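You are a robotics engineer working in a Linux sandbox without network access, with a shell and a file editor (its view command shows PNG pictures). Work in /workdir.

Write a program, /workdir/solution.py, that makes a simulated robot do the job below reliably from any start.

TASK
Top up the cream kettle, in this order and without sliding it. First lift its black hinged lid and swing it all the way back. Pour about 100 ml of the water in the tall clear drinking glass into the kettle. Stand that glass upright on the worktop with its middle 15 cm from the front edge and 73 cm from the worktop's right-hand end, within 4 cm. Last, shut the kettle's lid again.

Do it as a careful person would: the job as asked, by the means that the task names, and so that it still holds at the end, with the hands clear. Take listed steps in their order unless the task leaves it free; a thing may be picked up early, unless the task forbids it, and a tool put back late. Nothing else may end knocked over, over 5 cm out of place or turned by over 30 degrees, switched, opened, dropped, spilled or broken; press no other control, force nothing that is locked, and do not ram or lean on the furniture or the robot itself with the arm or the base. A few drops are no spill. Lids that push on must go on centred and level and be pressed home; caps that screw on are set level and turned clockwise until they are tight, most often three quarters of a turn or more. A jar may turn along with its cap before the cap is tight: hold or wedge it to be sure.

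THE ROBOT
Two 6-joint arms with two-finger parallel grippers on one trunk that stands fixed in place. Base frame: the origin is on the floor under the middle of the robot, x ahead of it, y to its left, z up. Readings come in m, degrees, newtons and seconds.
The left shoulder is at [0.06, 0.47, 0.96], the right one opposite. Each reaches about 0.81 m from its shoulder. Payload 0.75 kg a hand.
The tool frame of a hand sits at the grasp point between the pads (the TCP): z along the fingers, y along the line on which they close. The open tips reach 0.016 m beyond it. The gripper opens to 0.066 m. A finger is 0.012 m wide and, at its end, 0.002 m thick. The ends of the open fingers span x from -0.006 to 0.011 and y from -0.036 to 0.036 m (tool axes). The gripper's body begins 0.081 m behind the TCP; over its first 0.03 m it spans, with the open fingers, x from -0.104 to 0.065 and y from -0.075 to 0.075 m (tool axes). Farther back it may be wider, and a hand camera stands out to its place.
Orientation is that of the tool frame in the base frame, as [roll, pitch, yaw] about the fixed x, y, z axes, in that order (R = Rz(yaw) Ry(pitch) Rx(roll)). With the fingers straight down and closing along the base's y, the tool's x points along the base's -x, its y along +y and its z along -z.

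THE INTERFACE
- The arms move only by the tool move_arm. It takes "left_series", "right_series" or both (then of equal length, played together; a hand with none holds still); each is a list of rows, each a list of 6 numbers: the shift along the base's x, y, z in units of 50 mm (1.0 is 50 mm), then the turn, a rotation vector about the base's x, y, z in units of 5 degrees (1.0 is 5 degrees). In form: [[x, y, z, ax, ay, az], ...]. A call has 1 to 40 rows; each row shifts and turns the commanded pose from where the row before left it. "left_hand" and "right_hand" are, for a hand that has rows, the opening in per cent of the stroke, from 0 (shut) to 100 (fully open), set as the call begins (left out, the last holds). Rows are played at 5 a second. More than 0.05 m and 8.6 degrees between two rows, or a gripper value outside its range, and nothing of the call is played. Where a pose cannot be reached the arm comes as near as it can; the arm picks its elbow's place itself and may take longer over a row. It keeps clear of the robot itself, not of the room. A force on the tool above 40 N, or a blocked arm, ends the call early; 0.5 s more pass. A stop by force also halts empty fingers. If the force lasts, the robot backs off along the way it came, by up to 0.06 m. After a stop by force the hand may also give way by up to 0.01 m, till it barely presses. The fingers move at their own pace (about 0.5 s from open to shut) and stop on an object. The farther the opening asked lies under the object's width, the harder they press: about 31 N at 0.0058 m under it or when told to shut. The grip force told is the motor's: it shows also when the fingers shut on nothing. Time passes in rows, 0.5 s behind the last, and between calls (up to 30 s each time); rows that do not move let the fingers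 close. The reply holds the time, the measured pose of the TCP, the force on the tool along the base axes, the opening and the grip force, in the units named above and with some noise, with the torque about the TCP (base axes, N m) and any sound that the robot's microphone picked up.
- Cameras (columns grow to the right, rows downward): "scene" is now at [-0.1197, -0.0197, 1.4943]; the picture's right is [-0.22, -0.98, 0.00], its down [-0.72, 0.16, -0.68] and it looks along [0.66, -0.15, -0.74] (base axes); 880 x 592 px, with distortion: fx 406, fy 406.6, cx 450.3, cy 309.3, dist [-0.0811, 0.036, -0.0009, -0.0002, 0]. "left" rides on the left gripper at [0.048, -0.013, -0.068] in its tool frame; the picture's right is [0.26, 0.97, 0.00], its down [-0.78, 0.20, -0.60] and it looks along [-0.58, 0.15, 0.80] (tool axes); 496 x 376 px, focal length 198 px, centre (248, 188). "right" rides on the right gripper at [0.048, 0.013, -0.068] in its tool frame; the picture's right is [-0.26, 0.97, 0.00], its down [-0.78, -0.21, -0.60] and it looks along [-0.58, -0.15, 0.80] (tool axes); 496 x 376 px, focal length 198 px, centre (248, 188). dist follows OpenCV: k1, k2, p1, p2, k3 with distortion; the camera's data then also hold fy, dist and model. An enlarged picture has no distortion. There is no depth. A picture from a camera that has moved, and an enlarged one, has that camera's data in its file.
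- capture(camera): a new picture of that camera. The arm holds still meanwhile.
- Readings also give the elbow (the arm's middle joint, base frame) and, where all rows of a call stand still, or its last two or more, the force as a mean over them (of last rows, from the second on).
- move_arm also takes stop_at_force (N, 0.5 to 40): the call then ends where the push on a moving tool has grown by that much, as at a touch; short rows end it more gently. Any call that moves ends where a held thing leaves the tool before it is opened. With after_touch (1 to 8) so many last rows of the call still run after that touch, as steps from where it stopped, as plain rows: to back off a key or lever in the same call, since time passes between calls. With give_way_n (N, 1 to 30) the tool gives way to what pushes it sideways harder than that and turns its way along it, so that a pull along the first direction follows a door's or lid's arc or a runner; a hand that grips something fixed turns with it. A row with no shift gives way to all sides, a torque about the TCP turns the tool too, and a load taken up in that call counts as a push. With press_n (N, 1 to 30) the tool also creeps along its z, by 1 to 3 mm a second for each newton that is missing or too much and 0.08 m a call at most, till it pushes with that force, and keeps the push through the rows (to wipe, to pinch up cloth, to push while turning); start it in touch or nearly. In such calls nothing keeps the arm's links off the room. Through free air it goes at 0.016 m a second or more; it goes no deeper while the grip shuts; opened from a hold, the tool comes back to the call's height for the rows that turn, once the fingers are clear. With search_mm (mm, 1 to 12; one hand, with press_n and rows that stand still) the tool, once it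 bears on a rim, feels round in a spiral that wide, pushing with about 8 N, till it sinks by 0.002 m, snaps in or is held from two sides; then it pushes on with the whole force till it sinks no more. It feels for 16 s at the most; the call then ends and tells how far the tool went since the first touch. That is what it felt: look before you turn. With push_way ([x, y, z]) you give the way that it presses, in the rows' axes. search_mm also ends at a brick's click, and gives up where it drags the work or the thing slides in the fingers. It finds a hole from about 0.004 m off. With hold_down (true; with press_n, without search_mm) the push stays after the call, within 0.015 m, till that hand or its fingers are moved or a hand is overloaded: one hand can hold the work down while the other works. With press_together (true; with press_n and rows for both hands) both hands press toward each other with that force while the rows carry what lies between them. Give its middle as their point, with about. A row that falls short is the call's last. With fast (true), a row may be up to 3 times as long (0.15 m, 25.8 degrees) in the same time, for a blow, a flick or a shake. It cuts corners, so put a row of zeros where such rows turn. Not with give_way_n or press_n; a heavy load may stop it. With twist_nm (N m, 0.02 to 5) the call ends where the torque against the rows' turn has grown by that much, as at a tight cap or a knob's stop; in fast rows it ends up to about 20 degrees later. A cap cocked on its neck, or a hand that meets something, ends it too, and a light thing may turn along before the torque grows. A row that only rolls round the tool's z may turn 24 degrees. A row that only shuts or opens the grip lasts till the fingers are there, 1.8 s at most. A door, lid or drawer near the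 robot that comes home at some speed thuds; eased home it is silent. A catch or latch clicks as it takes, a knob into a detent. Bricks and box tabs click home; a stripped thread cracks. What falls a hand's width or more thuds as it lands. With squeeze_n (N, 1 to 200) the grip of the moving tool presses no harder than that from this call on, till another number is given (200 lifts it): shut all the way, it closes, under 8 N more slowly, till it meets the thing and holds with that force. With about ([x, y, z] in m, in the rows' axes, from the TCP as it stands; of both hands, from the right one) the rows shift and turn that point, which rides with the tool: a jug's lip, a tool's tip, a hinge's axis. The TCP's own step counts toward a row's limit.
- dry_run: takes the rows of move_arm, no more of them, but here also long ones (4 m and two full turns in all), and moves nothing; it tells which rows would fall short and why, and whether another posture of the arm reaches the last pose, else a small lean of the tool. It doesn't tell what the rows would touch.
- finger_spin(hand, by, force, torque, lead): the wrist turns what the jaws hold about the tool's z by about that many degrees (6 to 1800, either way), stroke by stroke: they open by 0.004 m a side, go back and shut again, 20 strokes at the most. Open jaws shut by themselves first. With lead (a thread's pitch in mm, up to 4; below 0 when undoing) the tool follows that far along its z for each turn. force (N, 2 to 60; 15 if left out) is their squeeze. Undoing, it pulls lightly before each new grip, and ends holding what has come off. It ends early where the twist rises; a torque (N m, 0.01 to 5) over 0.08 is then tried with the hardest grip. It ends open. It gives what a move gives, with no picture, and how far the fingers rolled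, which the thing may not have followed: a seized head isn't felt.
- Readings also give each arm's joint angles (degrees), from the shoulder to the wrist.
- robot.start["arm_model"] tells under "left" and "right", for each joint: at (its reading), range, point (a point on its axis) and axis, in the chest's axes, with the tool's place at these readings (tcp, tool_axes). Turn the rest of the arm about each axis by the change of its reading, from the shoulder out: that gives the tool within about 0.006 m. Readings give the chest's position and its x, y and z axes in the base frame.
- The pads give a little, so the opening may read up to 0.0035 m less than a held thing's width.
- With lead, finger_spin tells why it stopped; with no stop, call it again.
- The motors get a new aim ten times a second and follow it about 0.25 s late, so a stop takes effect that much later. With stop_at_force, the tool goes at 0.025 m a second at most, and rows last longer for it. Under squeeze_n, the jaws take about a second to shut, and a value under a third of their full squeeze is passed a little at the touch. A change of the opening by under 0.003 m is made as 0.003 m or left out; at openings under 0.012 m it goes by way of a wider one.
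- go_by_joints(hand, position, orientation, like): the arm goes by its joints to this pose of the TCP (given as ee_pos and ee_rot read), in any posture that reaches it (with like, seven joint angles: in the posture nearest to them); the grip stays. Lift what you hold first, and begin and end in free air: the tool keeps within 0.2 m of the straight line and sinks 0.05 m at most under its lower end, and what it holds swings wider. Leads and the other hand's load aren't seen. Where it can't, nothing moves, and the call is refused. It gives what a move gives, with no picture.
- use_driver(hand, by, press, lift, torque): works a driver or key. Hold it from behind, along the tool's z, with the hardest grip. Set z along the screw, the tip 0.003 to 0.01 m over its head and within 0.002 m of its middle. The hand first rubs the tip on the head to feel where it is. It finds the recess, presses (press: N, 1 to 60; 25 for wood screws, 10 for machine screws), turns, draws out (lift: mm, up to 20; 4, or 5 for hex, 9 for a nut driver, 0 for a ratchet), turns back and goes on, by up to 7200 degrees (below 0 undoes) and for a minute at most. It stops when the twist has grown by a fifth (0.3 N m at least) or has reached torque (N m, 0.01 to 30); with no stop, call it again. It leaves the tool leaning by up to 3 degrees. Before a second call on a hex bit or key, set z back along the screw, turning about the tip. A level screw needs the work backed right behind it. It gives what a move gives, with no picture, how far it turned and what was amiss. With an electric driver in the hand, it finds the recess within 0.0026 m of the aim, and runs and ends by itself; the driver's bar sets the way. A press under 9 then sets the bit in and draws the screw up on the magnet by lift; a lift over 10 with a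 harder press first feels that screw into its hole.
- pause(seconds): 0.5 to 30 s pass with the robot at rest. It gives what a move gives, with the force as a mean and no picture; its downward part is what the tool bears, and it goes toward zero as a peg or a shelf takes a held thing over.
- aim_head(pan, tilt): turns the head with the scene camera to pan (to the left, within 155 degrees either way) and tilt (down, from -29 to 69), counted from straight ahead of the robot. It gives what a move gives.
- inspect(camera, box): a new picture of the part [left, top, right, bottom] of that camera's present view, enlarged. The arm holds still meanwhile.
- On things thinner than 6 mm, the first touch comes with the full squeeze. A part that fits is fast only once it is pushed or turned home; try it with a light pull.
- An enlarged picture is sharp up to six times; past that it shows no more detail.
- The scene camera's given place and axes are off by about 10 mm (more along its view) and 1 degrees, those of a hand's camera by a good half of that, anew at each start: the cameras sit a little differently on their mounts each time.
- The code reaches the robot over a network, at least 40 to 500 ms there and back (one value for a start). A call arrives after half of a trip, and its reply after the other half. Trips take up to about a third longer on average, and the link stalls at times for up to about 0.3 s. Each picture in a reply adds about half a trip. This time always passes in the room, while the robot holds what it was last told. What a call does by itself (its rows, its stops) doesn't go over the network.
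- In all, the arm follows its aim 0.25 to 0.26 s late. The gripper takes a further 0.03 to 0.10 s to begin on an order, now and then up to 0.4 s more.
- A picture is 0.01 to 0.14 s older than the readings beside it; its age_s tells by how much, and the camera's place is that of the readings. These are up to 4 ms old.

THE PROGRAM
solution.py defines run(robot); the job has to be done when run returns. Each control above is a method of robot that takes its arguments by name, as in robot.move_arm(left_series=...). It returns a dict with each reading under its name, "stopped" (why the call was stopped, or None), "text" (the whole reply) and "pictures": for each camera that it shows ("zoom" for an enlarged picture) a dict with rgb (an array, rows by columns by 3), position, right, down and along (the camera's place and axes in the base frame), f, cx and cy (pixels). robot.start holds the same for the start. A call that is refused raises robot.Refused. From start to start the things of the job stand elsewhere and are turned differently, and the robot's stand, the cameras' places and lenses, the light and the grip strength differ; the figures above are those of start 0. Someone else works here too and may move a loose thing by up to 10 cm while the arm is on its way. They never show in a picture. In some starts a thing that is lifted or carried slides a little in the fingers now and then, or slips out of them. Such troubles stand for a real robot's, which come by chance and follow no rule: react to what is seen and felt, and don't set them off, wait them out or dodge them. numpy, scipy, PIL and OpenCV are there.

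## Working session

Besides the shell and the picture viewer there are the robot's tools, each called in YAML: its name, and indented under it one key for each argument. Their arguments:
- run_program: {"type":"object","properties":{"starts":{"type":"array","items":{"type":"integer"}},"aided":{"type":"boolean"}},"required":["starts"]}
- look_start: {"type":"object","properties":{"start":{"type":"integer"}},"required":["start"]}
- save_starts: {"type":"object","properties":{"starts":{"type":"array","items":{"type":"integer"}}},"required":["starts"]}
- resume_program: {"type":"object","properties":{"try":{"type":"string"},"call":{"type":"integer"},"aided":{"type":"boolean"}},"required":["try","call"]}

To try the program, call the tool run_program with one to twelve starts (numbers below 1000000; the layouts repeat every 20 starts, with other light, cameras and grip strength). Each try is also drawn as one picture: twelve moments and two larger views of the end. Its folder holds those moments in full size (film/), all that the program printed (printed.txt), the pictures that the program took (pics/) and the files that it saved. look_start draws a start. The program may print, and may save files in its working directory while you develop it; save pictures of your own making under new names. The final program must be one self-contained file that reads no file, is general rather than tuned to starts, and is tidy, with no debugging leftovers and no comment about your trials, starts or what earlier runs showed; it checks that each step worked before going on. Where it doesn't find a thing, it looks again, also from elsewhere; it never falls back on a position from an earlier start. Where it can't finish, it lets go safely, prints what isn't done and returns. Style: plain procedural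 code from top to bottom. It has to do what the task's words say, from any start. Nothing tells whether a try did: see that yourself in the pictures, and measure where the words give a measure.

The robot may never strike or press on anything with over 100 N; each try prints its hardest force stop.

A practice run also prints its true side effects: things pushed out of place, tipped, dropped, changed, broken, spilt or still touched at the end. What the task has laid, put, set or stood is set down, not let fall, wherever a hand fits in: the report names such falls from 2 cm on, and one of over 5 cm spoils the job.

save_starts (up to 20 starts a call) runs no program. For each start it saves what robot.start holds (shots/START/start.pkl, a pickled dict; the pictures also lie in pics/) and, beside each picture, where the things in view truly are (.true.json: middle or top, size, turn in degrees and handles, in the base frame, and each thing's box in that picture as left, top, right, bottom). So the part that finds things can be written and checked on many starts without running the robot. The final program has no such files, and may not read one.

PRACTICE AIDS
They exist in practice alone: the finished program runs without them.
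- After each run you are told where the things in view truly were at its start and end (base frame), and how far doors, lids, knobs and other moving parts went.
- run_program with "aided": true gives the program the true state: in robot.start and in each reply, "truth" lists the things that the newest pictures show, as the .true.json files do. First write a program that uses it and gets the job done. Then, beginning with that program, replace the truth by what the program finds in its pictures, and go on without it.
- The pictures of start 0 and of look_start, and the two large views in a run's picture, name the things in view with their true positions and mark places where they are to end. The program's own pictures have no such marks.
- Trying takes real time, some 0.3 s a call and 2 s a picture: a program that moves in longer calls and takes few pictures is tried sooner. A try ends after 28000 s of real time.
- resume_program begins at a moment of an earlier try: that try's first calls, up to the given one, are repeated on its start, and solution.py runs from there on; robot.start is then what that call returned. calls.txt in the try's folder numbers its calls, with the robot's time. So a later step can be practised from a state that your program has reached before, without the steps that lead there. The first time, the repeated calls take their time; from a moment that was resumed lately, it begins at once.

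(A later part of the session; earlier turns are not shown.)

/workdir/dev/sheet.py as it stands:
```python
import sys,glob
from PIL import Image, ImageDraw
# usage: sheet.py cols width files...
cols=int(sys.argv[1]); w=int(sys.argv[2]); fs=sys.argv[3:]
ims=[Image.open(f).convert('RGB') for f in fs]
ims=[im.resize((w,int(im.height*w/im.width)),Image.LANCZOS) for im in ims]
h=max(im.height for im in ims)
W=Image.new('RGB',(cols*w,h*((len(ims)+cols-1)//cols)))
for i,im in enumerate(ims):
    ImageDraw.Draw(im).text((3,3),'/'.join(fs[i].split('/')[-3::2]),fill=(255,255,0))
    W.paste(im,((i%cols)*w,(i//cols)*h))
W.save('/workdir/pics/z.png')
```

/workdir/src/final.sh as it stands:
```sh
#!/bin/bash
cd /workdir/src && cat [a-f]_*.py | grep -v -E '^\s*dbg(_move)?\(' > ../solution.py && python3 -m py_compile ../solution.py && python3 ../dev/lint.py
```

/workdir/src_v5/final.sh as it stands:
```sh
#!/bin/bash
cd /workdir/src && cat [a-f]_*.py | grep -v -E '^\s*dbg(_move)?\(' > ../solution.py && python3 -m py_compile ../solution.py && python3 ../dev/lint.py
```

View /workdir/runs/042_start323/film.png

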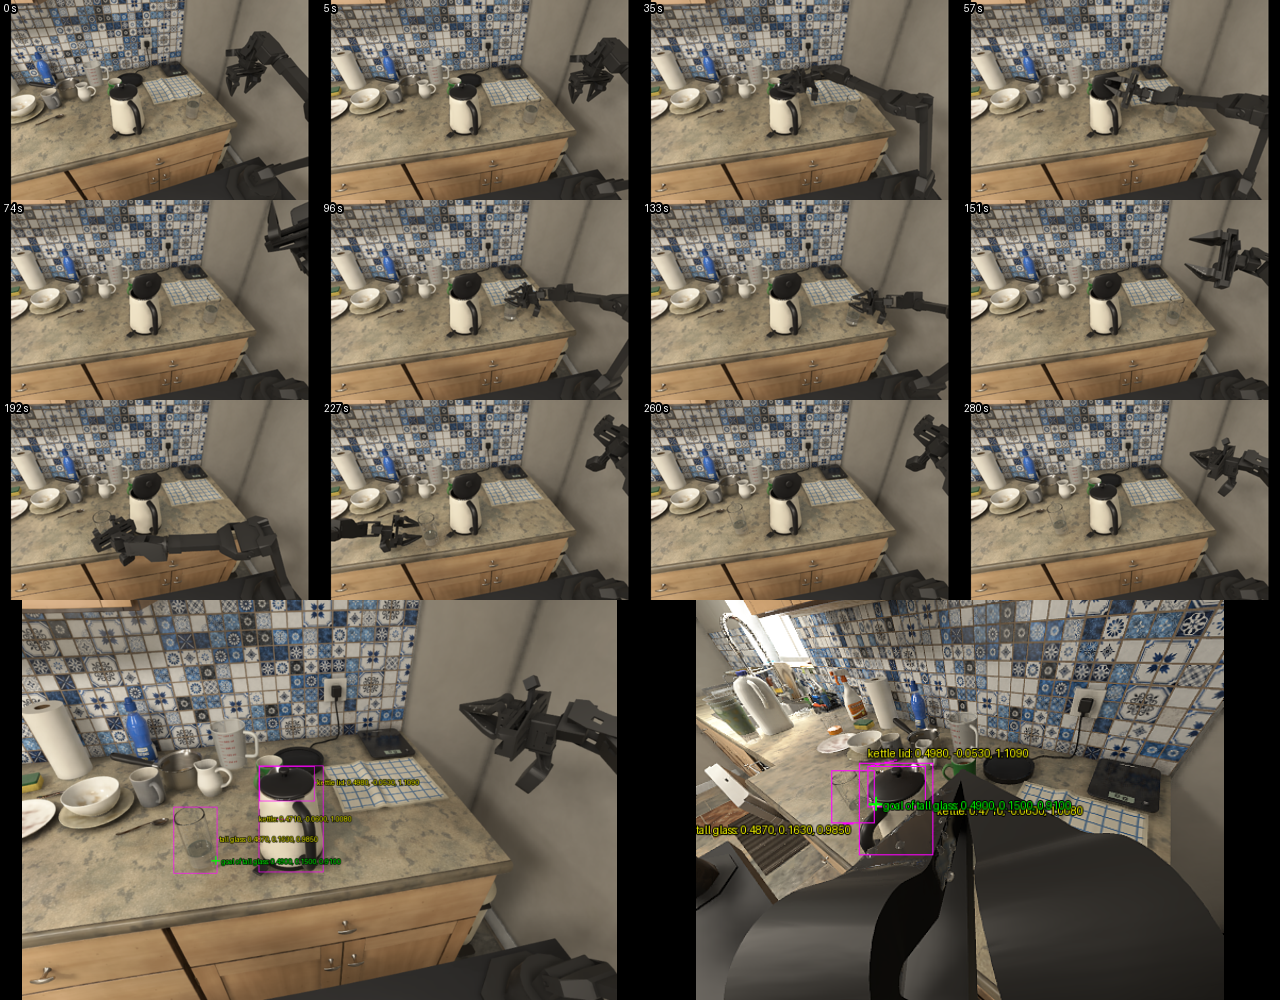

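```bash
cd /workdir; awk '{printf "%s:%s:%s ", $1,$2,substr($4,1,4)}' runs/042_start323/calls.txt | cut -d' ' -f42-92; ls runs/042_start323/pics/*.png | sed 's/.*pics.//' | tr '\n' ' '; ls runs/042_start323/film
```

```text
42:67.4:insp 43:68.7:capt 44:69.1:insp 45:73.7:move 46:75.7:go_b 47:79.4:move 48:79.4:capt 49:83.9:move 50:85.0:move 51:85.2:capt 52:86.6:move 53:86.7:capt 54:88.9:move 55:90.5:move 56:90.5:capt 57:90.8:insp 58:92.8:move 59:96.3:move 60:96.4:capt 61:99.9:move 62:99.9:capt 63:103.4:move 64:103.5:capt 65:104.7:insp 66:105.0:insp 67:109.3:move 68:114.8:move 69:117.4:paus 70:122.2:move 71:122.2:capt 72:126.2:move 73:126.2:capt 74:129.8:move 75:129.8:capt 76:133.3:move 77:133.3:capt 78:134.5:insp 79:136.0:move 80:136.1:insp 81:138.6:move 82:140.2:move 83:141.5:move 84:142.9:move 85:145.4:move 86:149.9:move 87:149.9:capt 88:150.1:insp 89:151.2:capt 90:151.6:insp 91:155.7:move 92:159.5:go_b
000_left.png 000_right.png 000_scene.png 002_scene.png 004_scene.png 006_scene.png 007_scene.png 008_zoom.png 009_scene.png 010_zoom.png 015_zoom.png 016_right.png 018_right.png 021_right.png 023_right.png 049_scene.png 050_zoom.png 051_scene.png 052_zoom.png 058_right.png 062_right.png 064_right.png 068_right.png 069_zoom.png 073_right.png 075_right.png 078_right.png 079_zoom.png 080_zoom.png 087_right.png 090_right.png 092_right.png 095_right.png 096_zoom.png 098_zoom.png 107_scene.png 108_zoom.png 109_scene.png 110_zoom.png 115_right.png 117_right.png 120_right.png 123_right.png 124_zoom.png 128_right.png 130_right.png 132_right.png 134_right.png 137_right.png 139_right.png 140_zoom.png 142_zoom.png 149_scene.png 150_zoom.png 151_scene.png 152_zoom.png 156_left.png 160_left.png 164_left.png 167_left.png 168_zoom.png 172_left.png 173_zoom.png 175_zoom.png 182_scene.png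 183_zoom.png 184_scene.png 185_zoom.png 189_zoom.png 193_scene.png 194_zoom.png 195_scene.png 196_zoom.png 00_0s.png
01_5s.png
02_35s.png
03_57s.png
04_74s.png
05_96s.png
06_133s.png
07_151s.png
08_192s.png
09_227s.png
10_260s.png
11_280s.png
```

```bash
cd /workdir; cat > solution.py <<'EOF'
def run(robot):
    s = robot.start
    print([l for l in s["text"].splitlines() if l.startswith(("right_ee","right_joint","right_gri","heard"))])
    r = robot.capture(camera="scene")
    for t in r.get("truth", []):
        if t["name"] in ("tall glass","kettle"): print(t)
    robot.capture(camera="right")
    robot.inspect(camera="scene", box=[330,170,610,380])
    raise SystemError
EOF
python3 dev/sheet.py 3 500 runs/042_start323/pics/{068_right,075_right,078_right,069_zoom,079_zoom,080_zoom}.png; cp pics/z.png pics/z323a.png
```

```text
(no output)
```

resume_program:
  try: "042_start323"
  call: 68
  aided: true

```text
start 323: the program crashed; ended at 115 s after 3 calls; force stops 0; side effects: shelf highball glass tipped; spilled 79 ml or g; shelf highball glass is still touched; something was spilt; picture: runs/043_start323/film.png
truly, at the start (base frame, m): kettle lid middle [0.498, -0.052, 1.109], turned to -0.0 degrees (shut 0.0, open 82.0); tall glass middle [0.461, -0.372, 0.985], turned -24.0 degrees; kettle middle [0.471, -0.059, 1.008], turned -165.0 degrees; deep worktop top [0.72, 0.12, 0.91], turned -90.0 degrees
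truly, at the end (base frame, m): kettle lid middle [0.45, -0.066, 1.166], turned to 81.9 degrees (shut 0.0, open 82.0); tall glass middle [0.639, -0.123, 1.15], turned 24.0 degrees; kettle middle [0.471, -0.06, 1.008], turned -166.0 degrees; deep worktop top [0.72, 0.12, 0.91], turned -90.0 degrees; tea mug middle [0.765, -0.01, 0.957], turned 140.0 degrees; kettle switch middle [0.424, 0.028, 0.932], turned to 0.0 degrees (shut 0.0, open 14.0); milk jug middle [0.785, 0.145, 0.96], turned -110.0 degrees; kettle base middle [0.91, -0.12, 0.921], turned -90.0 degrees; dish towel middle [0.745, -0.372, 0.914], its own corners [[0.611, -0.21, 0.913], [0.621, -0.544, 0.913], [0.879, -0.533, 0.913], [0.867, -0.199, 0.914]], 99% lying open; tea drawer middle [0.54, -0.161, 0.747], slid to 0.0 (shut 0.0, open 0.4); measuring jug middle [0.95, 0.078, 0.98], turned -115.0 degrees
truly, parts that move: kettle lid turns from 0 (shut) to 82 (open) degrees: -0 at the start, -0 to 82 on the way, 81.9 at the end; kettle switch turns from 0 (shut) to 14 (open) degrees: -0 at the start, -0 to -0 on the way, 0 at the end; tea drawer slides from 0 (shut) to 400 (open) mm: 0 at the start, 0 to 0 on the way, 0 at the end
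['right_ee_pos: [0.5935, -0.0742, 1.1654]', 'right_ee_rot: [91.0, -14.9, 146.2]', 'right_gripper_width: 0.0574', 'right_joint angles: [28.5, 25.7, 0.0, 71.3, 101.0, 28.6, 2.0]']
{'name': 'tall glass', 'centre': [0.639, -0.123, 1.15], 'size': [0.064, 0.062, 0.15], 'yaw': 24.0, 'tilt': 76, 'foot_top_z': [1.094, 1.207]}
{'name': 'kettle', 'centre': [0.471, -0.06, 1.008], 'size': [0.219, 0.156, 0.196], 'yaw': -166.0, 'tilt': 0, 'foot_top_z': [0.91, 1.106], 'handles': [[0.38, -0.083, 1.023]]}
Traceback (most recent call last):
  File "solution.py", line 9, in run
    raise SystemError
SystemError
```

View /workdir/pics/z323a.png

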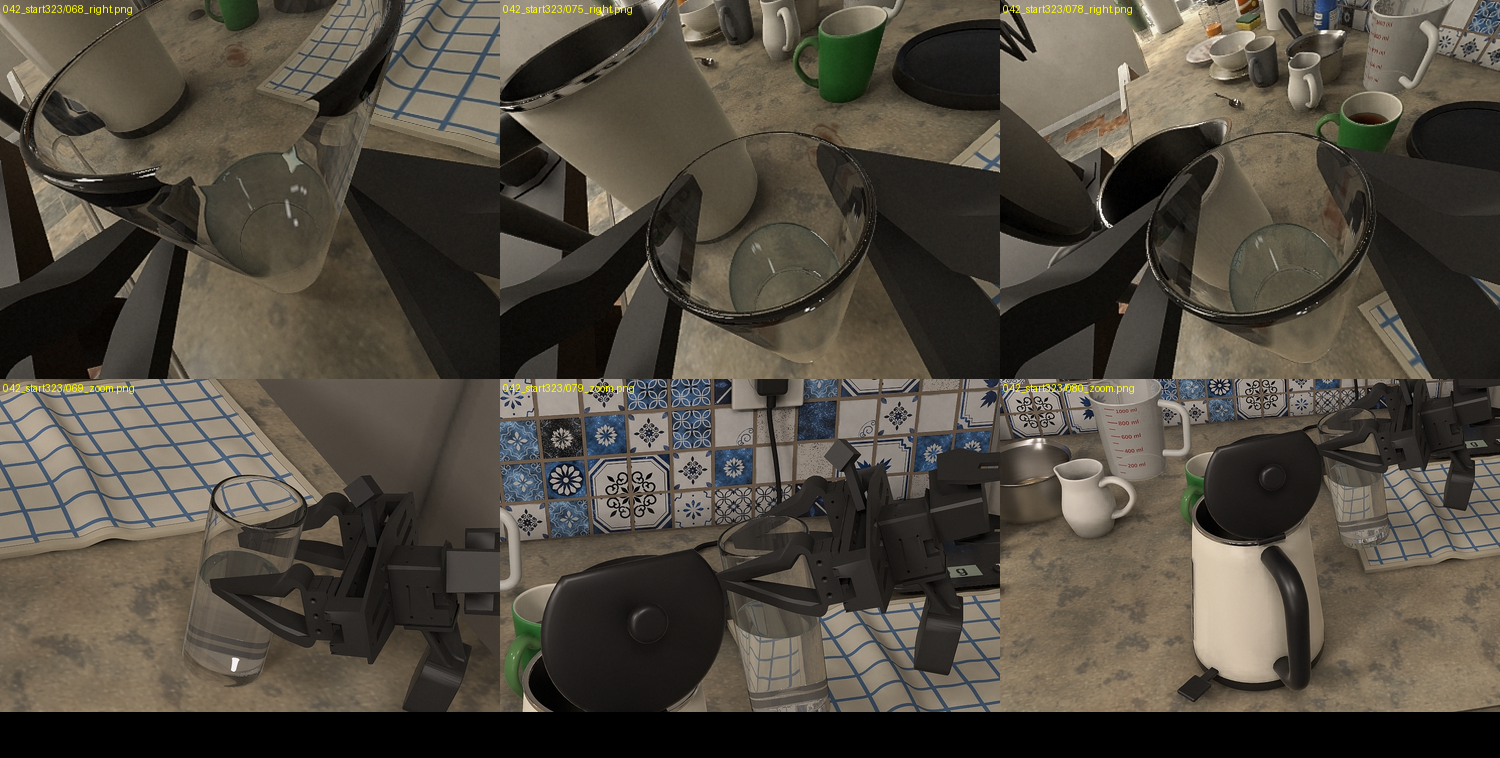

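```bash
cd /workdir && bash src/final.sh && wc -l solution.py && cmp solution.py final_d.py
```

```text
unused top-level: set()
unused in glass_shape {'eye'}
unused in finger_shape {'eye'}
1587 lines; long: []
False False
1586 solution.py
```

```bash
cd /workdir && cat src/a_head.py src/c_vision.py
```

```text
"""Tops up the kettle from the tall glass, stands the glass at its place and shuts the lid.

The program looks round, does the one step that is due, and looks round again, so each step is
checked before the next begins and is done anew if it did not work. Things are found by fitting
their outlines to the head camera's pictures; the hand cameras then make good the arms' errors.
The amount of water is set by the glass's tilt and measured by its level once it stands again.
Where one grip cannot bring the glass all the way, it is stood down and taken with another.

Lengths are in metres and angles in degrees. A pose is a place p and a matrix of axes R.
"room" holds what is known about the things, "bot" the robot and what is known about it.
"""
import cv2
import numpy as np
from scipy.optimize import least_squares
from scipy.spatial.transform import Rotation

X, Y, Z = np.eye(3)
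HANDS = ("left", "right")
OTHER = {"left": "right", "right": "left"}

# The job
POUR_ML = 100.0
ENOUGH_ML = 85.0
GOAL_FROM_EDGE = 0.15
GOAL_FROM_END = 0.73
WORKTOP_Z = 0.91
PATIENCE = 7  # steps that may break off before the job is given up

# The kettle, in its own frame: origin under its axis, x toward the handle
RIM_Z = 0.196
MOUTH_R = 0.055
HINGE = np.array([0.0625, 0.0, 0.199])
KNOB = np.array([-0.012, 0.0, 0.2195])
LID_OPEN = 82.0

# The glass
GLASS_H = 0.15
GLASS_R = 0.0315
RIM_R = 0.031
BORE_R = 0.0287
FLOOR_H = 0.013
GRIP_HEIGHT = 0.09
GRIP_PITCH = 20.0
LIFT = 0.03
STREAM_THROW = 0.012
POUR_LAG = 1.0  # degrees of tilt that the water needs to get over the lip

# The arms
SHOULDER = {"left": np.array([0.06, 0.47, 0.96]), "right": np.array([0.06, -0.47, 0.96])}
INWARD = {"left": -1, "right": 1}
UPPER_ARM, FOREARM, WRIST_TO_TCP, ARM_BEND = 0.3059, 0.300, 0.1998, 11.25
FOREARM_R = 0.04
JOINT_LOW = np.array([-175, -104, 2, -175, -105, -175])
JOINT_HIGH = np.array([175, 70, 178, 175, 126, 175])
JOINT_PLAY = np.array([0.14, 0.8, 0.38, 0.15, 0.2, 0.12])  # degrees by which friction holds a joint back
SHOULDER_SAG = 4.0  # degrees for each metre that the wrist is held out

# A grip on the glass: the hand, whether its wrist is bent inward (1) or outward (-1), and the
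# wrist's posture. The joints' limits allow no change of grip while the glass is held.
GRIPS = [(hand, way, posture) for hand in HANDS for way in (1, -1) for posture in (0, 1)]
RELAY_COST = 6.0

DICE = np.random.default_rng(0)


class Trouble(Exception):
    """A step cannot be finished."""


# ---------------------------------------------------------------- geometry

def unit(v):
    v = np.asarray(v, float)
    return v / (np.linalg.norm(v, axis=-1, keepdims=True) + 1e-12)


def rotation(vector):
    """Rotation matrices for rotation vectors in degrees."""
    vector = np.radians(np.asarray(vector, float))
    return Rotation.from_rotvec(vector.reshape(-1, 3)).as_matrix().reshape(vector.shape + (3,))


def turn(axis, degrees):
    return rotation(np.asarray(degrees, float)[..., None] * axis)


def flip(R):
    return np.swapaxes(R, -1, -2)


def turn_between(A, B):
    """The rotation vectors, in degrees, that take the axes A to the axes B."""
    D = B @ flip(A)
    return np.degrees(Rotation.from_matrix(D.reshape(-1, 3, 3)).as_rotvec()).reshape(D.shape[:-1])


def swing_between(a, b):
    """The shortest rotation vector, in degrees, that takes the direction a to the direction b."""
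    return unit(np.cross(a, b)) * np.degrees(np.arccos(np.clip(a @ b, -1, 1)))


def apply(R, v):
    return (R @ np.asarray(v, float)[..., None])[..., 0]


def grid(*axes):
    return np.stack(np.meshgrid(*axes, indexing="ij"), -1).reshape(-1, len(axes))


def bearing(v):
    return np.degrees(np.arctan2(v[..., 1], v[..., 0]))


def tool_axes(azimuth, pitch):
    """Fingers pointing to the azimuth and down by the pitch, with the hand camera on top."""
    return turn(Z, azimuth) @ turn(Y, 90 + np.asarray(pitch)) @ turn(Z, 180)


# ---------------------------------------------------------------- arm model

def arm_pose(hand, q):
    side, q = INWARD[hand], q.T
    swing = turn(Z, side * q[0])
    fore = swing @ turn(Y, q[1] + q[2])
    R = fore @ turn(Z, side * q[3]) @ turn(Y, q[4]) @ turn(Z, side * q[5])
    elbow = SHOULDER[hand] + swing @ turn(Y, q[1] + ARM_BEND) @ Z * UPPER_ARM
    return elbow + fore[..., 2] * FOREARM + R[..., 2] * WRIST_TO_TCP, R


def reach_to_spare(hand, p, R):
    return UPPER_ARM + FOREARM - np.linalg.norm(p - R[..., 2] * WRIST_TO_TCP - SHOULDER[hand], axis=-1)


def arm_joints(hand, p, R):
    """Joint angles for both wrist postures, the elbow, the wrist and the reach to spare."""
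    side, spare = INWARD[hand], reach_to_spare(hand, p, R)
    wrist = p - R[..., 2] * WRIST_TO_TCP
    w = wrist - SHOULDER[hand]
    d = UPPER_ARM + FOREARM - np.clip(spare, 1e-4, 0.55)
    swing = bearing(w)
    lean = np.degrees(np.arctan2(np.hypot(w[..., 0], w[..., 1]), w[..., 2])
                      - np.arccos((UPPER_ARM ** 2 + d ** 2 - FOREARM ** 2) / (2 * UPPER_ARM * d)))
    crook = np.degrees(np.arccos((d ** 2 - UPPER_ARM ** 2 - FOREARM ** 2) / (2 * UPPER_ARM * FOREARM)))
    upper = turn(Z, swing) @ turn(Y, lean)
    W = flip(upper @ turn(Y, crook)) @ R
    bend = np.degrees(np.arccos(np.clip(W[..., 2, 2], -1, 1)))
    q = [np.stack([side * swing, lean - ARM_BEND, crook + ARM_BEND, side * bearing(s * W[..., 2]), s * bend,
                   side * bearing(s * W[..., 2, :] * [-1, 1, 1])], -1) for s in (1, -1)]
    return np.array(q), SHOULDER[hand] + upper[..., 2] * UPPER_ARM, wrist, spare


def displaced(hand, posture, p, R, error):
    """The poses with an error added: degrees for each joint, then a shift and a turn of the whole."""
    p, R = arm_pose(hand, arm_joints(hand, p, R)[0][posture] + error[:6])
    return p + error[6:9], rotation(error[9:]) @ R


def ease(hand, p, R):
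    """For paths p[..., step, 3] and both wrist postures: the least margin, in degrees or
    millimetres, to a joint's limit, to the straight wrist and to the reach at which the joints'
    friction begins to read as a hard push. A path that cannot be played gets minus infinity."""
    q, _, _, spare = arm_joints(hand, p, R)
    q = np.degrees(np.unwrap(np.radians(q), axis=-2))
    margin = np.minimum(np.minimum(q - JOINT_LOW, JOINT_HIGH - q).min(-1), 1.5 * (np.abs(q[..., 4]) - 10))
    return np.where((margin > 2) & (spare > 0.012), np.minimum(margin, 800 * (spare - 0.02)), -np.inf).min(-1)


def strain(hand, p, R):
    """What such paths lose for coming near that reach at all."""
    return 300 * np.maximum(0.07 - reach_to_spare(hand, p, R).min(-1), 0)


def hand_balls(opening):
    """Balls (x, y, z, radius) in the tool frame that fill the gripper."""
    finger = [(-.001, .001, .013, .003), (.007, .001, .013, .003), (-.003, .003, 0, .004), (.009, .003, 0, .004),
              (-.006, .005, -.015, .005), (.012, .005, -.015, .005), (-.011, .008, -.03, .007),
              (.017, .008, -.03, .007), (-.016, .012, -.05, .011), (.024, .012, -.05, .011),
              (-.012, .012, -.07, .013), (.02, .012, -.07, .013)]
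    balls = [(x, s * (opening / 2 + y), z, r) for s in (1, -1) for x, y, z, r in finger]
    balls += [(x, y, -.096, .019) for x in (-.018, .018) for y in (-.06, -.03, 0, .03, .06)]
    balls += [(-.087, 0, -.116, .031), (-.05, 0, -.125, .022), (.052, 0, -.072, .022),
              (0, 0, -.145, .04), (0, 0, -.2, .045)]
    return np.array(balls)


def loaded_balls(hold):
    """The same for a gripper with the glass in it; hold is the glass's pose in the tool frame."""
    glass = [(0, 0, z, GLASS_R) for z in (0.035, 0.06, 0.09, 0.115)]
    glass += [(*(turn(Z, a) @ X * 0.026)[:2], z, 0.007) for a in range(0, 360, 45) for z in (0.006, 0.144)]
    glass = np.array(glass)
    glass[:, :3] = hold[0] + glass[:, :3] @ hold[1].T
    return np.vstack([hand_balls(2 * GLASS_R), glass])


def arm_balls(hand, p, R, balls):
    """Middles and radii of the balls that fill the hand and the forearm at these poses."""
    _, elbow, wrist, _ = arm_joints(hand, p, R)
    part = np.array([[0.2], [0.4], [0.6], [0.8]])
    fore = wrist[..., None, :] * (1 - part) + elbow[..., None, :] * part
    middles = np.concatenate([p[..., None, :] + balls[:, :3] @ flip(R), fore], -2)
    return middles.astype(np.float32), np.r_[balls[:, 3], [FOREARM_R] * 4]


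# ---------------------------------------------------------------- room model

def to_corner(a, b):
    return np.hypot(np.maximum(a, 0), np.maximum(b, 0)) + np.minimum(np.maximum(a, b), 0)


def to_segment(P, a, b):
    d = np.subtract(b, a)
    t = np.clip((P - a) @ d / (d @ d), 0, 1)
    return np.linalg.norm(P - a - t[..., None] * d, axis=-1)


def to_body(P):
    """Distance from points in the kettle's frame to its body, spout, handle and switch."""
    d = to_corner(np.hypot(P[..., 0], P[..., 1]) - (0.082 - 0.112 * P[..., 2]), P[..., 2] - RIM_Z)
    for a, b, r in (([-.05, 0, .18], [-.074, 0, .188], .011), ([.06, 0, .177], [.113, 0, .179], .012),
                    ([.123, 0, .168], [.127, 0, .05], .013), ([.04, -.07, .022], [.055, -.1, .022], .018)):
        d = np.minimum(d, to_segment(P, a, b) - r)
    return d


def to_lid(P, angle, with_knob=True):
    cos, sin = np.cos(np.radians(angle)), np.sin(np.radians(angle))
    x, y, z = P[..., 0] - HINGE[0], P[..., 1], P[..., 2] - HINGE[2]
    u, v = x * cos - z * sin + HINGE[0], x * sin + z * cos
    out = np.hypot(u, y)
    dome = 0.009 - 0.006 * np.minimum(out / 0.059, 1) ** 2
    d = to_corner(np.maximum(out - 0.059, -0.038 - u), np.maximum(-0.003 - v, v - dome))
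    if with_knob:
        d = np.minimum(d, np.sqrt((u - KNOB[0]) ** 2 + y ** 2 + (v - 0.02) ** 2) - 0.012)
    return d


def to_room(room, P):
    """Distance to the standing glass, the worktop, the crockery at its back and the wall cabinet."""
    back, up = P[..., 0] - room["edge"], P[..., 2] - WORKTOP_Z
    d = np.minimum(to_corner(0.33 - back, up - 0.11), to_corner(0.45 - back, up - 0.3))
    d = np.minimum(d, np.minimum(up + 0.012, to_corner(0.34 - back, 0.48 - up)))
    if room["glass"] is not None:
        off = P - room["glass"]
        d = np.minimum(d, to_corner(np.hypot(off[..., 0], off[..., 1]) - GLASS_R, off[..., 2] - GLASS_H))
    return d


def in_kettle(room, P):
    return (P - room["kettle"]) @ turn(Z, room["yaw"])


def gaps(room, hand, p, R, balls, others=()):
    """The arm's least distance to everything known, in millimetres, at each pose."""
    P, r = arm_balls(hand, p, R, balls)
    K = in_kettle(room, P)
    d = np.minimum(np.minimum(to_body(K), to_lid(K, room["lid"])), to_room(room, P))
    for middle, radius in others:
        d = np.minimum(d, np.linalg.norm(P - middle, axis=-1) - radius)
    return 1000 * (d - r).min(-1)


# ---------------------------------------------------------------- fitting outlines to pictures
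# A shape is a function of the eye's place in the shape's own frame and of one free measure.
# It returns strokes: points, directions along the outline, directions toward the brighter side,
# which points show, and whether the stroke is a thin dark line instead of an edge.
# A placing is [x, y, z, yaw, lean about x, lean about y, free measure].

def project(cam, P):
    d = np.asarray(P, float) - cam["position"]
    depth = np.maximum(d @ cam["along"], 1e-3)
    x, y = d @ cam["right"] / depth, d @ cam["down"] / depth
    if cam.get("dist") is not None:
        k1, k2, p1, p2, k3 = cam["dist"]
        r2 = np.minimum(x * x + y * y, 2.5)
        s = 1 + k1 * r2 + k2 * r2 ** 2 + k3 * r2 ** 3
        x, y = x * s + 2 * p1 * x * y + p2 * (r2 + 2 * x * x), y * s + p1 * (r2 + 2 * y * y) + 2 * p2 * x * y
    return np.stack([cam["cx"] + cam["f"] * x, cam["cy"] + cam.get("fy", cam["f"]) * y], -1)


def camera_axes(cam):
    return np.stack([cam["right"], cam["down"], cam["along"]], 1)


def with_pose(cam, position, axes):
    return {**cam, "position": position, "right": axes[:, 0], "down": axes[:, 1], "along": axes[:, 2]}


def pixels_per_metre(cam, P):
    return cam["f"] / max(np.median((P - cam["position"]) @ cam["along"]), 0.02)


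def shades(cam, blur, channels=(0, 1, 2)):
    """Log brightness, smoothed, with the masked parts blanked."""
    kept, key = cam.setdefault("shades", {}), (round(blur, 1), *channels)
    if key not in kept:
        image = np.log(cam["rgb"][..., channels].astype(np.float32).mean(2) + 20)
        kept[key] = cv2.GaussianBlur(image, (0, 0), key[0])
        if "mask" in cam:
            kept[key][cam["mask"]] = np.nan
    return kept[key]


def sample(image, uv):
    rows = np.clip(uv, -9, 9999).reshape(-1, uv.shape[-2], 2).astype(np.float32)
    return np.concatenate([cv2.remap(image, rows[k:k + 30000], None, cv2.INTER_LINEAR, borderValue=np.nan)
                           for k in range(0, len(rows), 30000)]).reshape(uv.shape[:-1])


def axes_of(placing):
    return rotation([placing[4], placing[5], 0]) @ turn(Z, placing[3])


def outline(cam, shape, placing):
    """The shape's points in the room and in the picture, their normals there, and their kinds."""
    R = axes_of(placing)
    strokes = shape((cam["position"] - placing[:3]) @ R, placing[6])
    P, T, N = (np.concatenate([np.broadcast_to(s[k], s[0].shape) for s in strokes]) @ R.T for k in range(3))
    shows, line = (np.concatenate([np.broadcast_to(s[k], len(s[0])) for s in strokes]) for k in (3, 4))
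    P = P + placing[:3]
    uv = project(cam, P)
    normal = unit(project(cam, P + 1e-3 * unit(T)) - uv)[:, ::-1] * [-1, 1]
    normal *= np.sign(((project(cam, P + 1e-3 * unit(N)) - uv) * normal).sum(1))[:, None]
    return P, uv, normal, shows, line


def contrast(cam, uv, normal, line, slack, scale):
    """How strongly the picture shows the wanted edge or dark line at the pixels uv[..., point, 2]."""
    found = np.zeros(uv.shape[:-1], np.float32)
    if not line.all():
        image, at, step = shades(cam, max(0.7, slack / 2)), uv[..., ~line, :], normal[~line] * max(1.0, slack)
        found[..., ~line] = sample(image, at + step) - sample(image, at - step)
    if line.any():
        image, at = shades(cam, max(0.6, 0.0005 * scale), [2]), uv[..., line, :]
        step = normal[line] * max(1.8, 0.0025 * scale)
        found[..., line] = np.minimum(sample(image, at + step), sample(image, at - step)) - sample(image, at)
    return found


def search(cam, shape, placing, moves, slack, cap=0.35):
    """Scores for the shape after each of the moves: a shift, and perhaps a small turn in degrees.
    Each point that should show counts for or against it. slack is how far off a point may be, cap the
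    contrast that counts in full."""
    P, _, normal, shows, line = outline(cam, shape, placing)
    scale = pixels_per_metre(cam, P)
    if not shows.any():
        return np.zeros(len(moves))
    P, normal, line = P[shows], normal[shows], line[shows]
    scores = []
    for part in np.array_split(moves, len(moves) // 8000 + 1):
        there = P if part.shape[1] == 3 else placing[:3] + (P - placing[:3]) @ flip(rotation(part[:, 3:]))
        found = contrast(cam, project(cam, there + part[:, None, :3]), normal, line, slack * scale, scale) / cap
        scores.append((np.clip(np.nan_to_num(found), np.where(line, 0, -1), 1) - 0.4).sum(1))
    return np.concatenate(scores)


def fit(cam, shape, first, expected, spread, reaches):
    """Draws the shape onto the picture's edges, starting from the placing first and held to the
    expected one within the spread. Returns the placing and, for each point that should show,
    whether the picture bears it out (NaN where it is hidden or out of the picture)."""
    x, spread = np.array(first, float), np.asarray(spread, float)
    for reach in reaches:
        P, uv, normal, shows, line = outline(cam, shape, x)
        scale = pixels_per_metre(cam, P)
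        step = max(0.4, reach * scale / 20)
        offsets = np.arange(-20, 21) * step
        found = contrast(cam, uv + offsets[:, None, None] * normal, normal, line, 2 * step, scale)
        shows = shows & np.isfinite(found[20])
        found = np.nan_to_num(found)
        peak = np.clip((found * np.exp(-0.5 * (offsets[:, None] / (16 * step)) ** 2)).argmax(0), 1, 39)
        a, b, c = (found[peak + k, np.arange(len(uv))] for k in (-1, 0, 1))
        shift = offsets[peak] + step * np.clip(0.5 * (a - c) / np.minimum(a - 2 * b + c, -1e-6), -1, 1)
        target = uv + normal * shift[:, None]
        trust = np.clip(b / 0.25, 0, 1) * (b > 0.04) * shows
        slack = max(reach * scale / 4, 0.6)

        def misses(placing):
            return ((outline(cam, shape, placing)[1] - target) * normal).sum(1)

        for _ in range(3):
            miss = misses(x)
            slope = np.stack([(misses(x + 0.01 * d) - miss) * 100 for d in np.diag(spread)], 1)
            weight = trust / (2 * slack * (1 + (miss / slack) ** 2)) ** 2
            x -= spread * np.linalg.solve(slope.T @ (slope * weight[:, None]) + np.eye(len(x)),
                                          slope.T @ (weight * miss) + (x - expected) / spread)
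    return x, np.where(shows, (np.abs(misses(x)) < max(0.001 * scale, 1)) & (trust > 0.25), np.nan)


def share(borne_out):
    """The part of the points in view that the picture bears out; too few in view count as missing."""
    return np.nansum(borne_out) / max(np.isfinite(borne_out).sum(), min(0.4 * len(borne_out), 50))


def support(borne_out):
    """By how much the points that the picture bears out outweigh those that it does not."""
    return np.nansum(borne_out - 0.4)


def shifted(placing, move):
    move = np.r_[move, 0, 0, 0]
    return placing + np.r_[move[:3], move[5], move[3:5], 0]


# ---------------------------------------------------------------- shapes

def arc(radius, z, degrees):
    """Points of a level circle, the directions along it and the directions outward."""
    a = np.radians(degrees)
    out = np.stack([np.cos(a), np.sin(a), 0 * a], 1)
    return out * np.reshape(radius, (-1, 1)) + np.reshape(z, (-1, 1)) * Z, np.cross(Z, out), out


def straight(a, b, brighter, count, first=0.05, last=0.95, shows=True):
    a, b = np.array(a), np.array(b)
    return a + (b - a) * np.linspace(first, last, count)[:, None], b - a, np.array(brighter, float), shows, False


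def glass_shape(eye, depth):
    """The rim, about the origin, and the water's surface this far below it."""
    angles = np.arange(0, 360, 7.5)
    return [(*arc(RIM_R, 0, angles), True, True), (*arc(BORE_R, -depth, angles), True, False)]


def rim_shape(eye, _):
    return glass_shape(eye, 0)[:1]


def water_shape(eye, depth):
    return glass_shape(eye, depth)[1:]


def finger_shape(eye, _):
    """The open fingers' edges, about the place that the hand camera should have on its mount."""
    strokes = []
    for s in ([1, 1, 1], [1, -1, 1]):
        top, low = np.array([0.0093, 0.0347, 0.016]) * s, np.array([-0.0006, 0.0333, 0.016]) * s
        strokes += [straight(top, np.multiply([0.0234, 0.061, -0.05], s), X, 16, 0.04, 0.4),
                    straight(low, np.multiply([-0.0231, 0.0393, -0.05], s), np.multiply([-1, -1, 0], s), 16, 0.04, 0.7),
                    straight(top - Y * s * 0.0012, low, np.multiply([0, -1, 1], s), 6, 0.2, 0.8)]
    return [(stroke[0] - [0.0475, 0, -0.0678], *stroke[1:]) for stroke in strokes]


def sight_is_free(P, eye, distance_to):
    way = P[:, None] + np.linspace(0.012, 0.2, 32)[:, None] * unit(eye - P)[:, None]
    return distance_to(way).min(1) > 0


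def body_strokes(eye):
    """The cream body's two sides, and the black ring at its foot."""
    toward, away = bearing(eye), np.hypot(eye[0], eye[1])
    z = np.linspace(0.04, 0.165, 14)
    lean = (0.0819 - 0.112 * eye[2]) / away
    strokes = []
    for s in (1, -1):
        P, _, out = arc(0.0819 - 0.112 * z, z, toward + s * np.degrees(np.arccos(np.clip(lean, -1, 1))) + 0 * z)
        strokes.append((P, Z - 0.112 * out, -out, lean < 0.9, False))
    front, low_enough = np.linspace(-60, 60, 21), eye[2] - 0.01 < 1.6 * (away - 0.07)
    return strokes + [(*arc(0.0785, 0.0145, toward + front)[:2], Z, np.cos(np.radians(front)) > lean + 0.1, False),
                      (*arc(0.0779, 0, toward + front), low_enough, False)]


def dome_strokes(eye):
    """The shut lid's outline: its flat dome behind, the steel band in front, and its straight edge."""
    angles, axes = np.linspace(-128, 128, 49), np.array([0.059, 0.009])
    P, T, out = arc(axes[0], 0.198, angles)
    N = unit(np.cross(T, eye - P))
    reach = unit(np.c_[(N * out).sum(1), N[:, 2]] * axes) * axes
    dome, band = arc(reach[:, 0], 0.198 + reach[:, 1], angles)[0], arc(0.0589, 0.194, angles)[0]
    shows, z = sees_into_spout(eye), 0.201 if eye[0] > -0.04 else 0.1955
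    return [(np.where(((dome - band) * N).sum(1, keepdims=True) > 0, dome, band), T, N, True, False),
            straight([-0.043, -0.024, z], [-0.043, 0.024, z], X, 10, shows=shows),
            *(straight([-0.0425, s * 0.032, 0.1995], [-0.0425, s * 0.04, 0.1995], -X, 4, shows=shows and eye[0] > -0.1)
              for s in (1, -1))]


def sees_into_spout(eye):
    return eye[0] < 0.1 * abs(eye[1]) or eye[2] - RIM_Z > np.hypot(eye[0], eye[1])


def spout_and_handle_strokes(eye):
    """The dark inside of the spout, and the handle."""
    strokes = [straight([-0.05, s * 0.026, 0.194], [-0.068, s * 0.0126, 0.194], [-1, s, 0], 10,
                        shows=sees_into_spout(eye)) for s in (1, -1)]
    bend = np.radians([0, 30, 60, 90])
    x = np.r_[0.072, 0.088, 0.1003 + 0.022 * np.sin(bend), np.linspace(0.123, 0.1263, 6), 0.097 + 0.03 * np.cos(bend)]
    z = np.r_[0.1772, 0.1782, 0.1573 + 0.022 * np.cos(bend), np.linspace(0.145, 0.0834, 6),
              0.0711 - 0.03 * np.sin(bend)]
    core = np.stack([x, 0 * x, z], 1)
    T = np.gradient(core, axis=0)
    for s in (1, -1):
        out = s * unit(np.cross(T, eye - core))
        P = core + 0.0111 * out
        shows = sight_is_free(P, eye, lambda Q: to_corner(np.hypot(Q[..., 0], Q[..., 1]) - 0.083 + 0.1 * Q[..., 2],
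                                                          Q[..., 2] - 0.204))
        strokes.append((P, T, out, shows, False))
    return strokes


def lid_edge(radius, z, front):
    """Points round the lid at one height, which is cut straight in front, as for arc."""
    side, half = np.linspace(50, np.degrees(np.arccos(front / radius)) - 2, 14), np.sqrt(radius ** 2 - front ** 2)
    cut = np.broadcast_arrays(*straight([front, -half, z], [front, half, z], -X, 14)[:3])
    return [np.vstack(pair) for pair in zip(arc(radius, z, np.r_[-side, side]), cut)]


def lid_strokes(eye, lid):
    """The lid's own outline when it stands at this angle: its rounded edge, or the plug under it."""
    swing = turn(Y, lid)
    (edge, T, out), plug = lid_edge(0.0565, 0.198, -0.038), lid_edge(0.051, 0.189, -0.034)[0]
    N = unit(np.cross(T, (eye - HINGE) @ swing + HINGE - edge))
    N *= np.sign((N * out).sum(1))[:, None]
    edge = edge + 0.002 * N
    P = np.where(((edge - plug) * N).sum(1, keepdims=True) > 0, edge, plug)
    return [((P - HINGE) @ swing.T + HINGE, T @ swing.T, N @ swing.T, True, False)]


def about_top(strokes):
    return [(stroke[0] - Z * RIM_Z, *stroke[1:]) for stroke in strokes]


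def kettle_shape(eye, lid):
    """The kettle about the middle of its mouth, with the lid at this angle."""
    eye = eye + Z * RIM_Z
    strokes = body_strokes(eye) + spout_and_handle_strokes(eye)
    if lid < 20:
        return about_top(strokes + dome_strokes(eye))
    strokes.append((*arc(MOUTH_R, 0.1945, np.linspace(-128, 128, 49)), True, False))
    strokes = [(P, T, N, shows & sight_is_free(P, eye, lambda Q: to_lid(Q, LID_OPEN) - 0.003), line)
               for P, T, N, shows, line in strokes]
    return about_top(strokes + lid_strokes(eye, lid))


def jug_shape(eye, _):
    """What looks alike however the kettle is turned: its body, and the dark top's near edge."""
    eye = eye + Z * RIM_Z
    return about_top(body_strokes(eye) + [(*arc(0.058, 0.1935, bearing(eye) + np.linspace(-70, 70, 15)), True, False)])


def fittings_shape(eye, lid):
    """What tells how the kettle is turned."""
    eye = eye + Z * RIM_Z
    return about_top(spout_and_handle_strokes(eye) + (lid_strokes(eye, lid) if lid >= 20 else dome_strokes(eye)[1:]))
```

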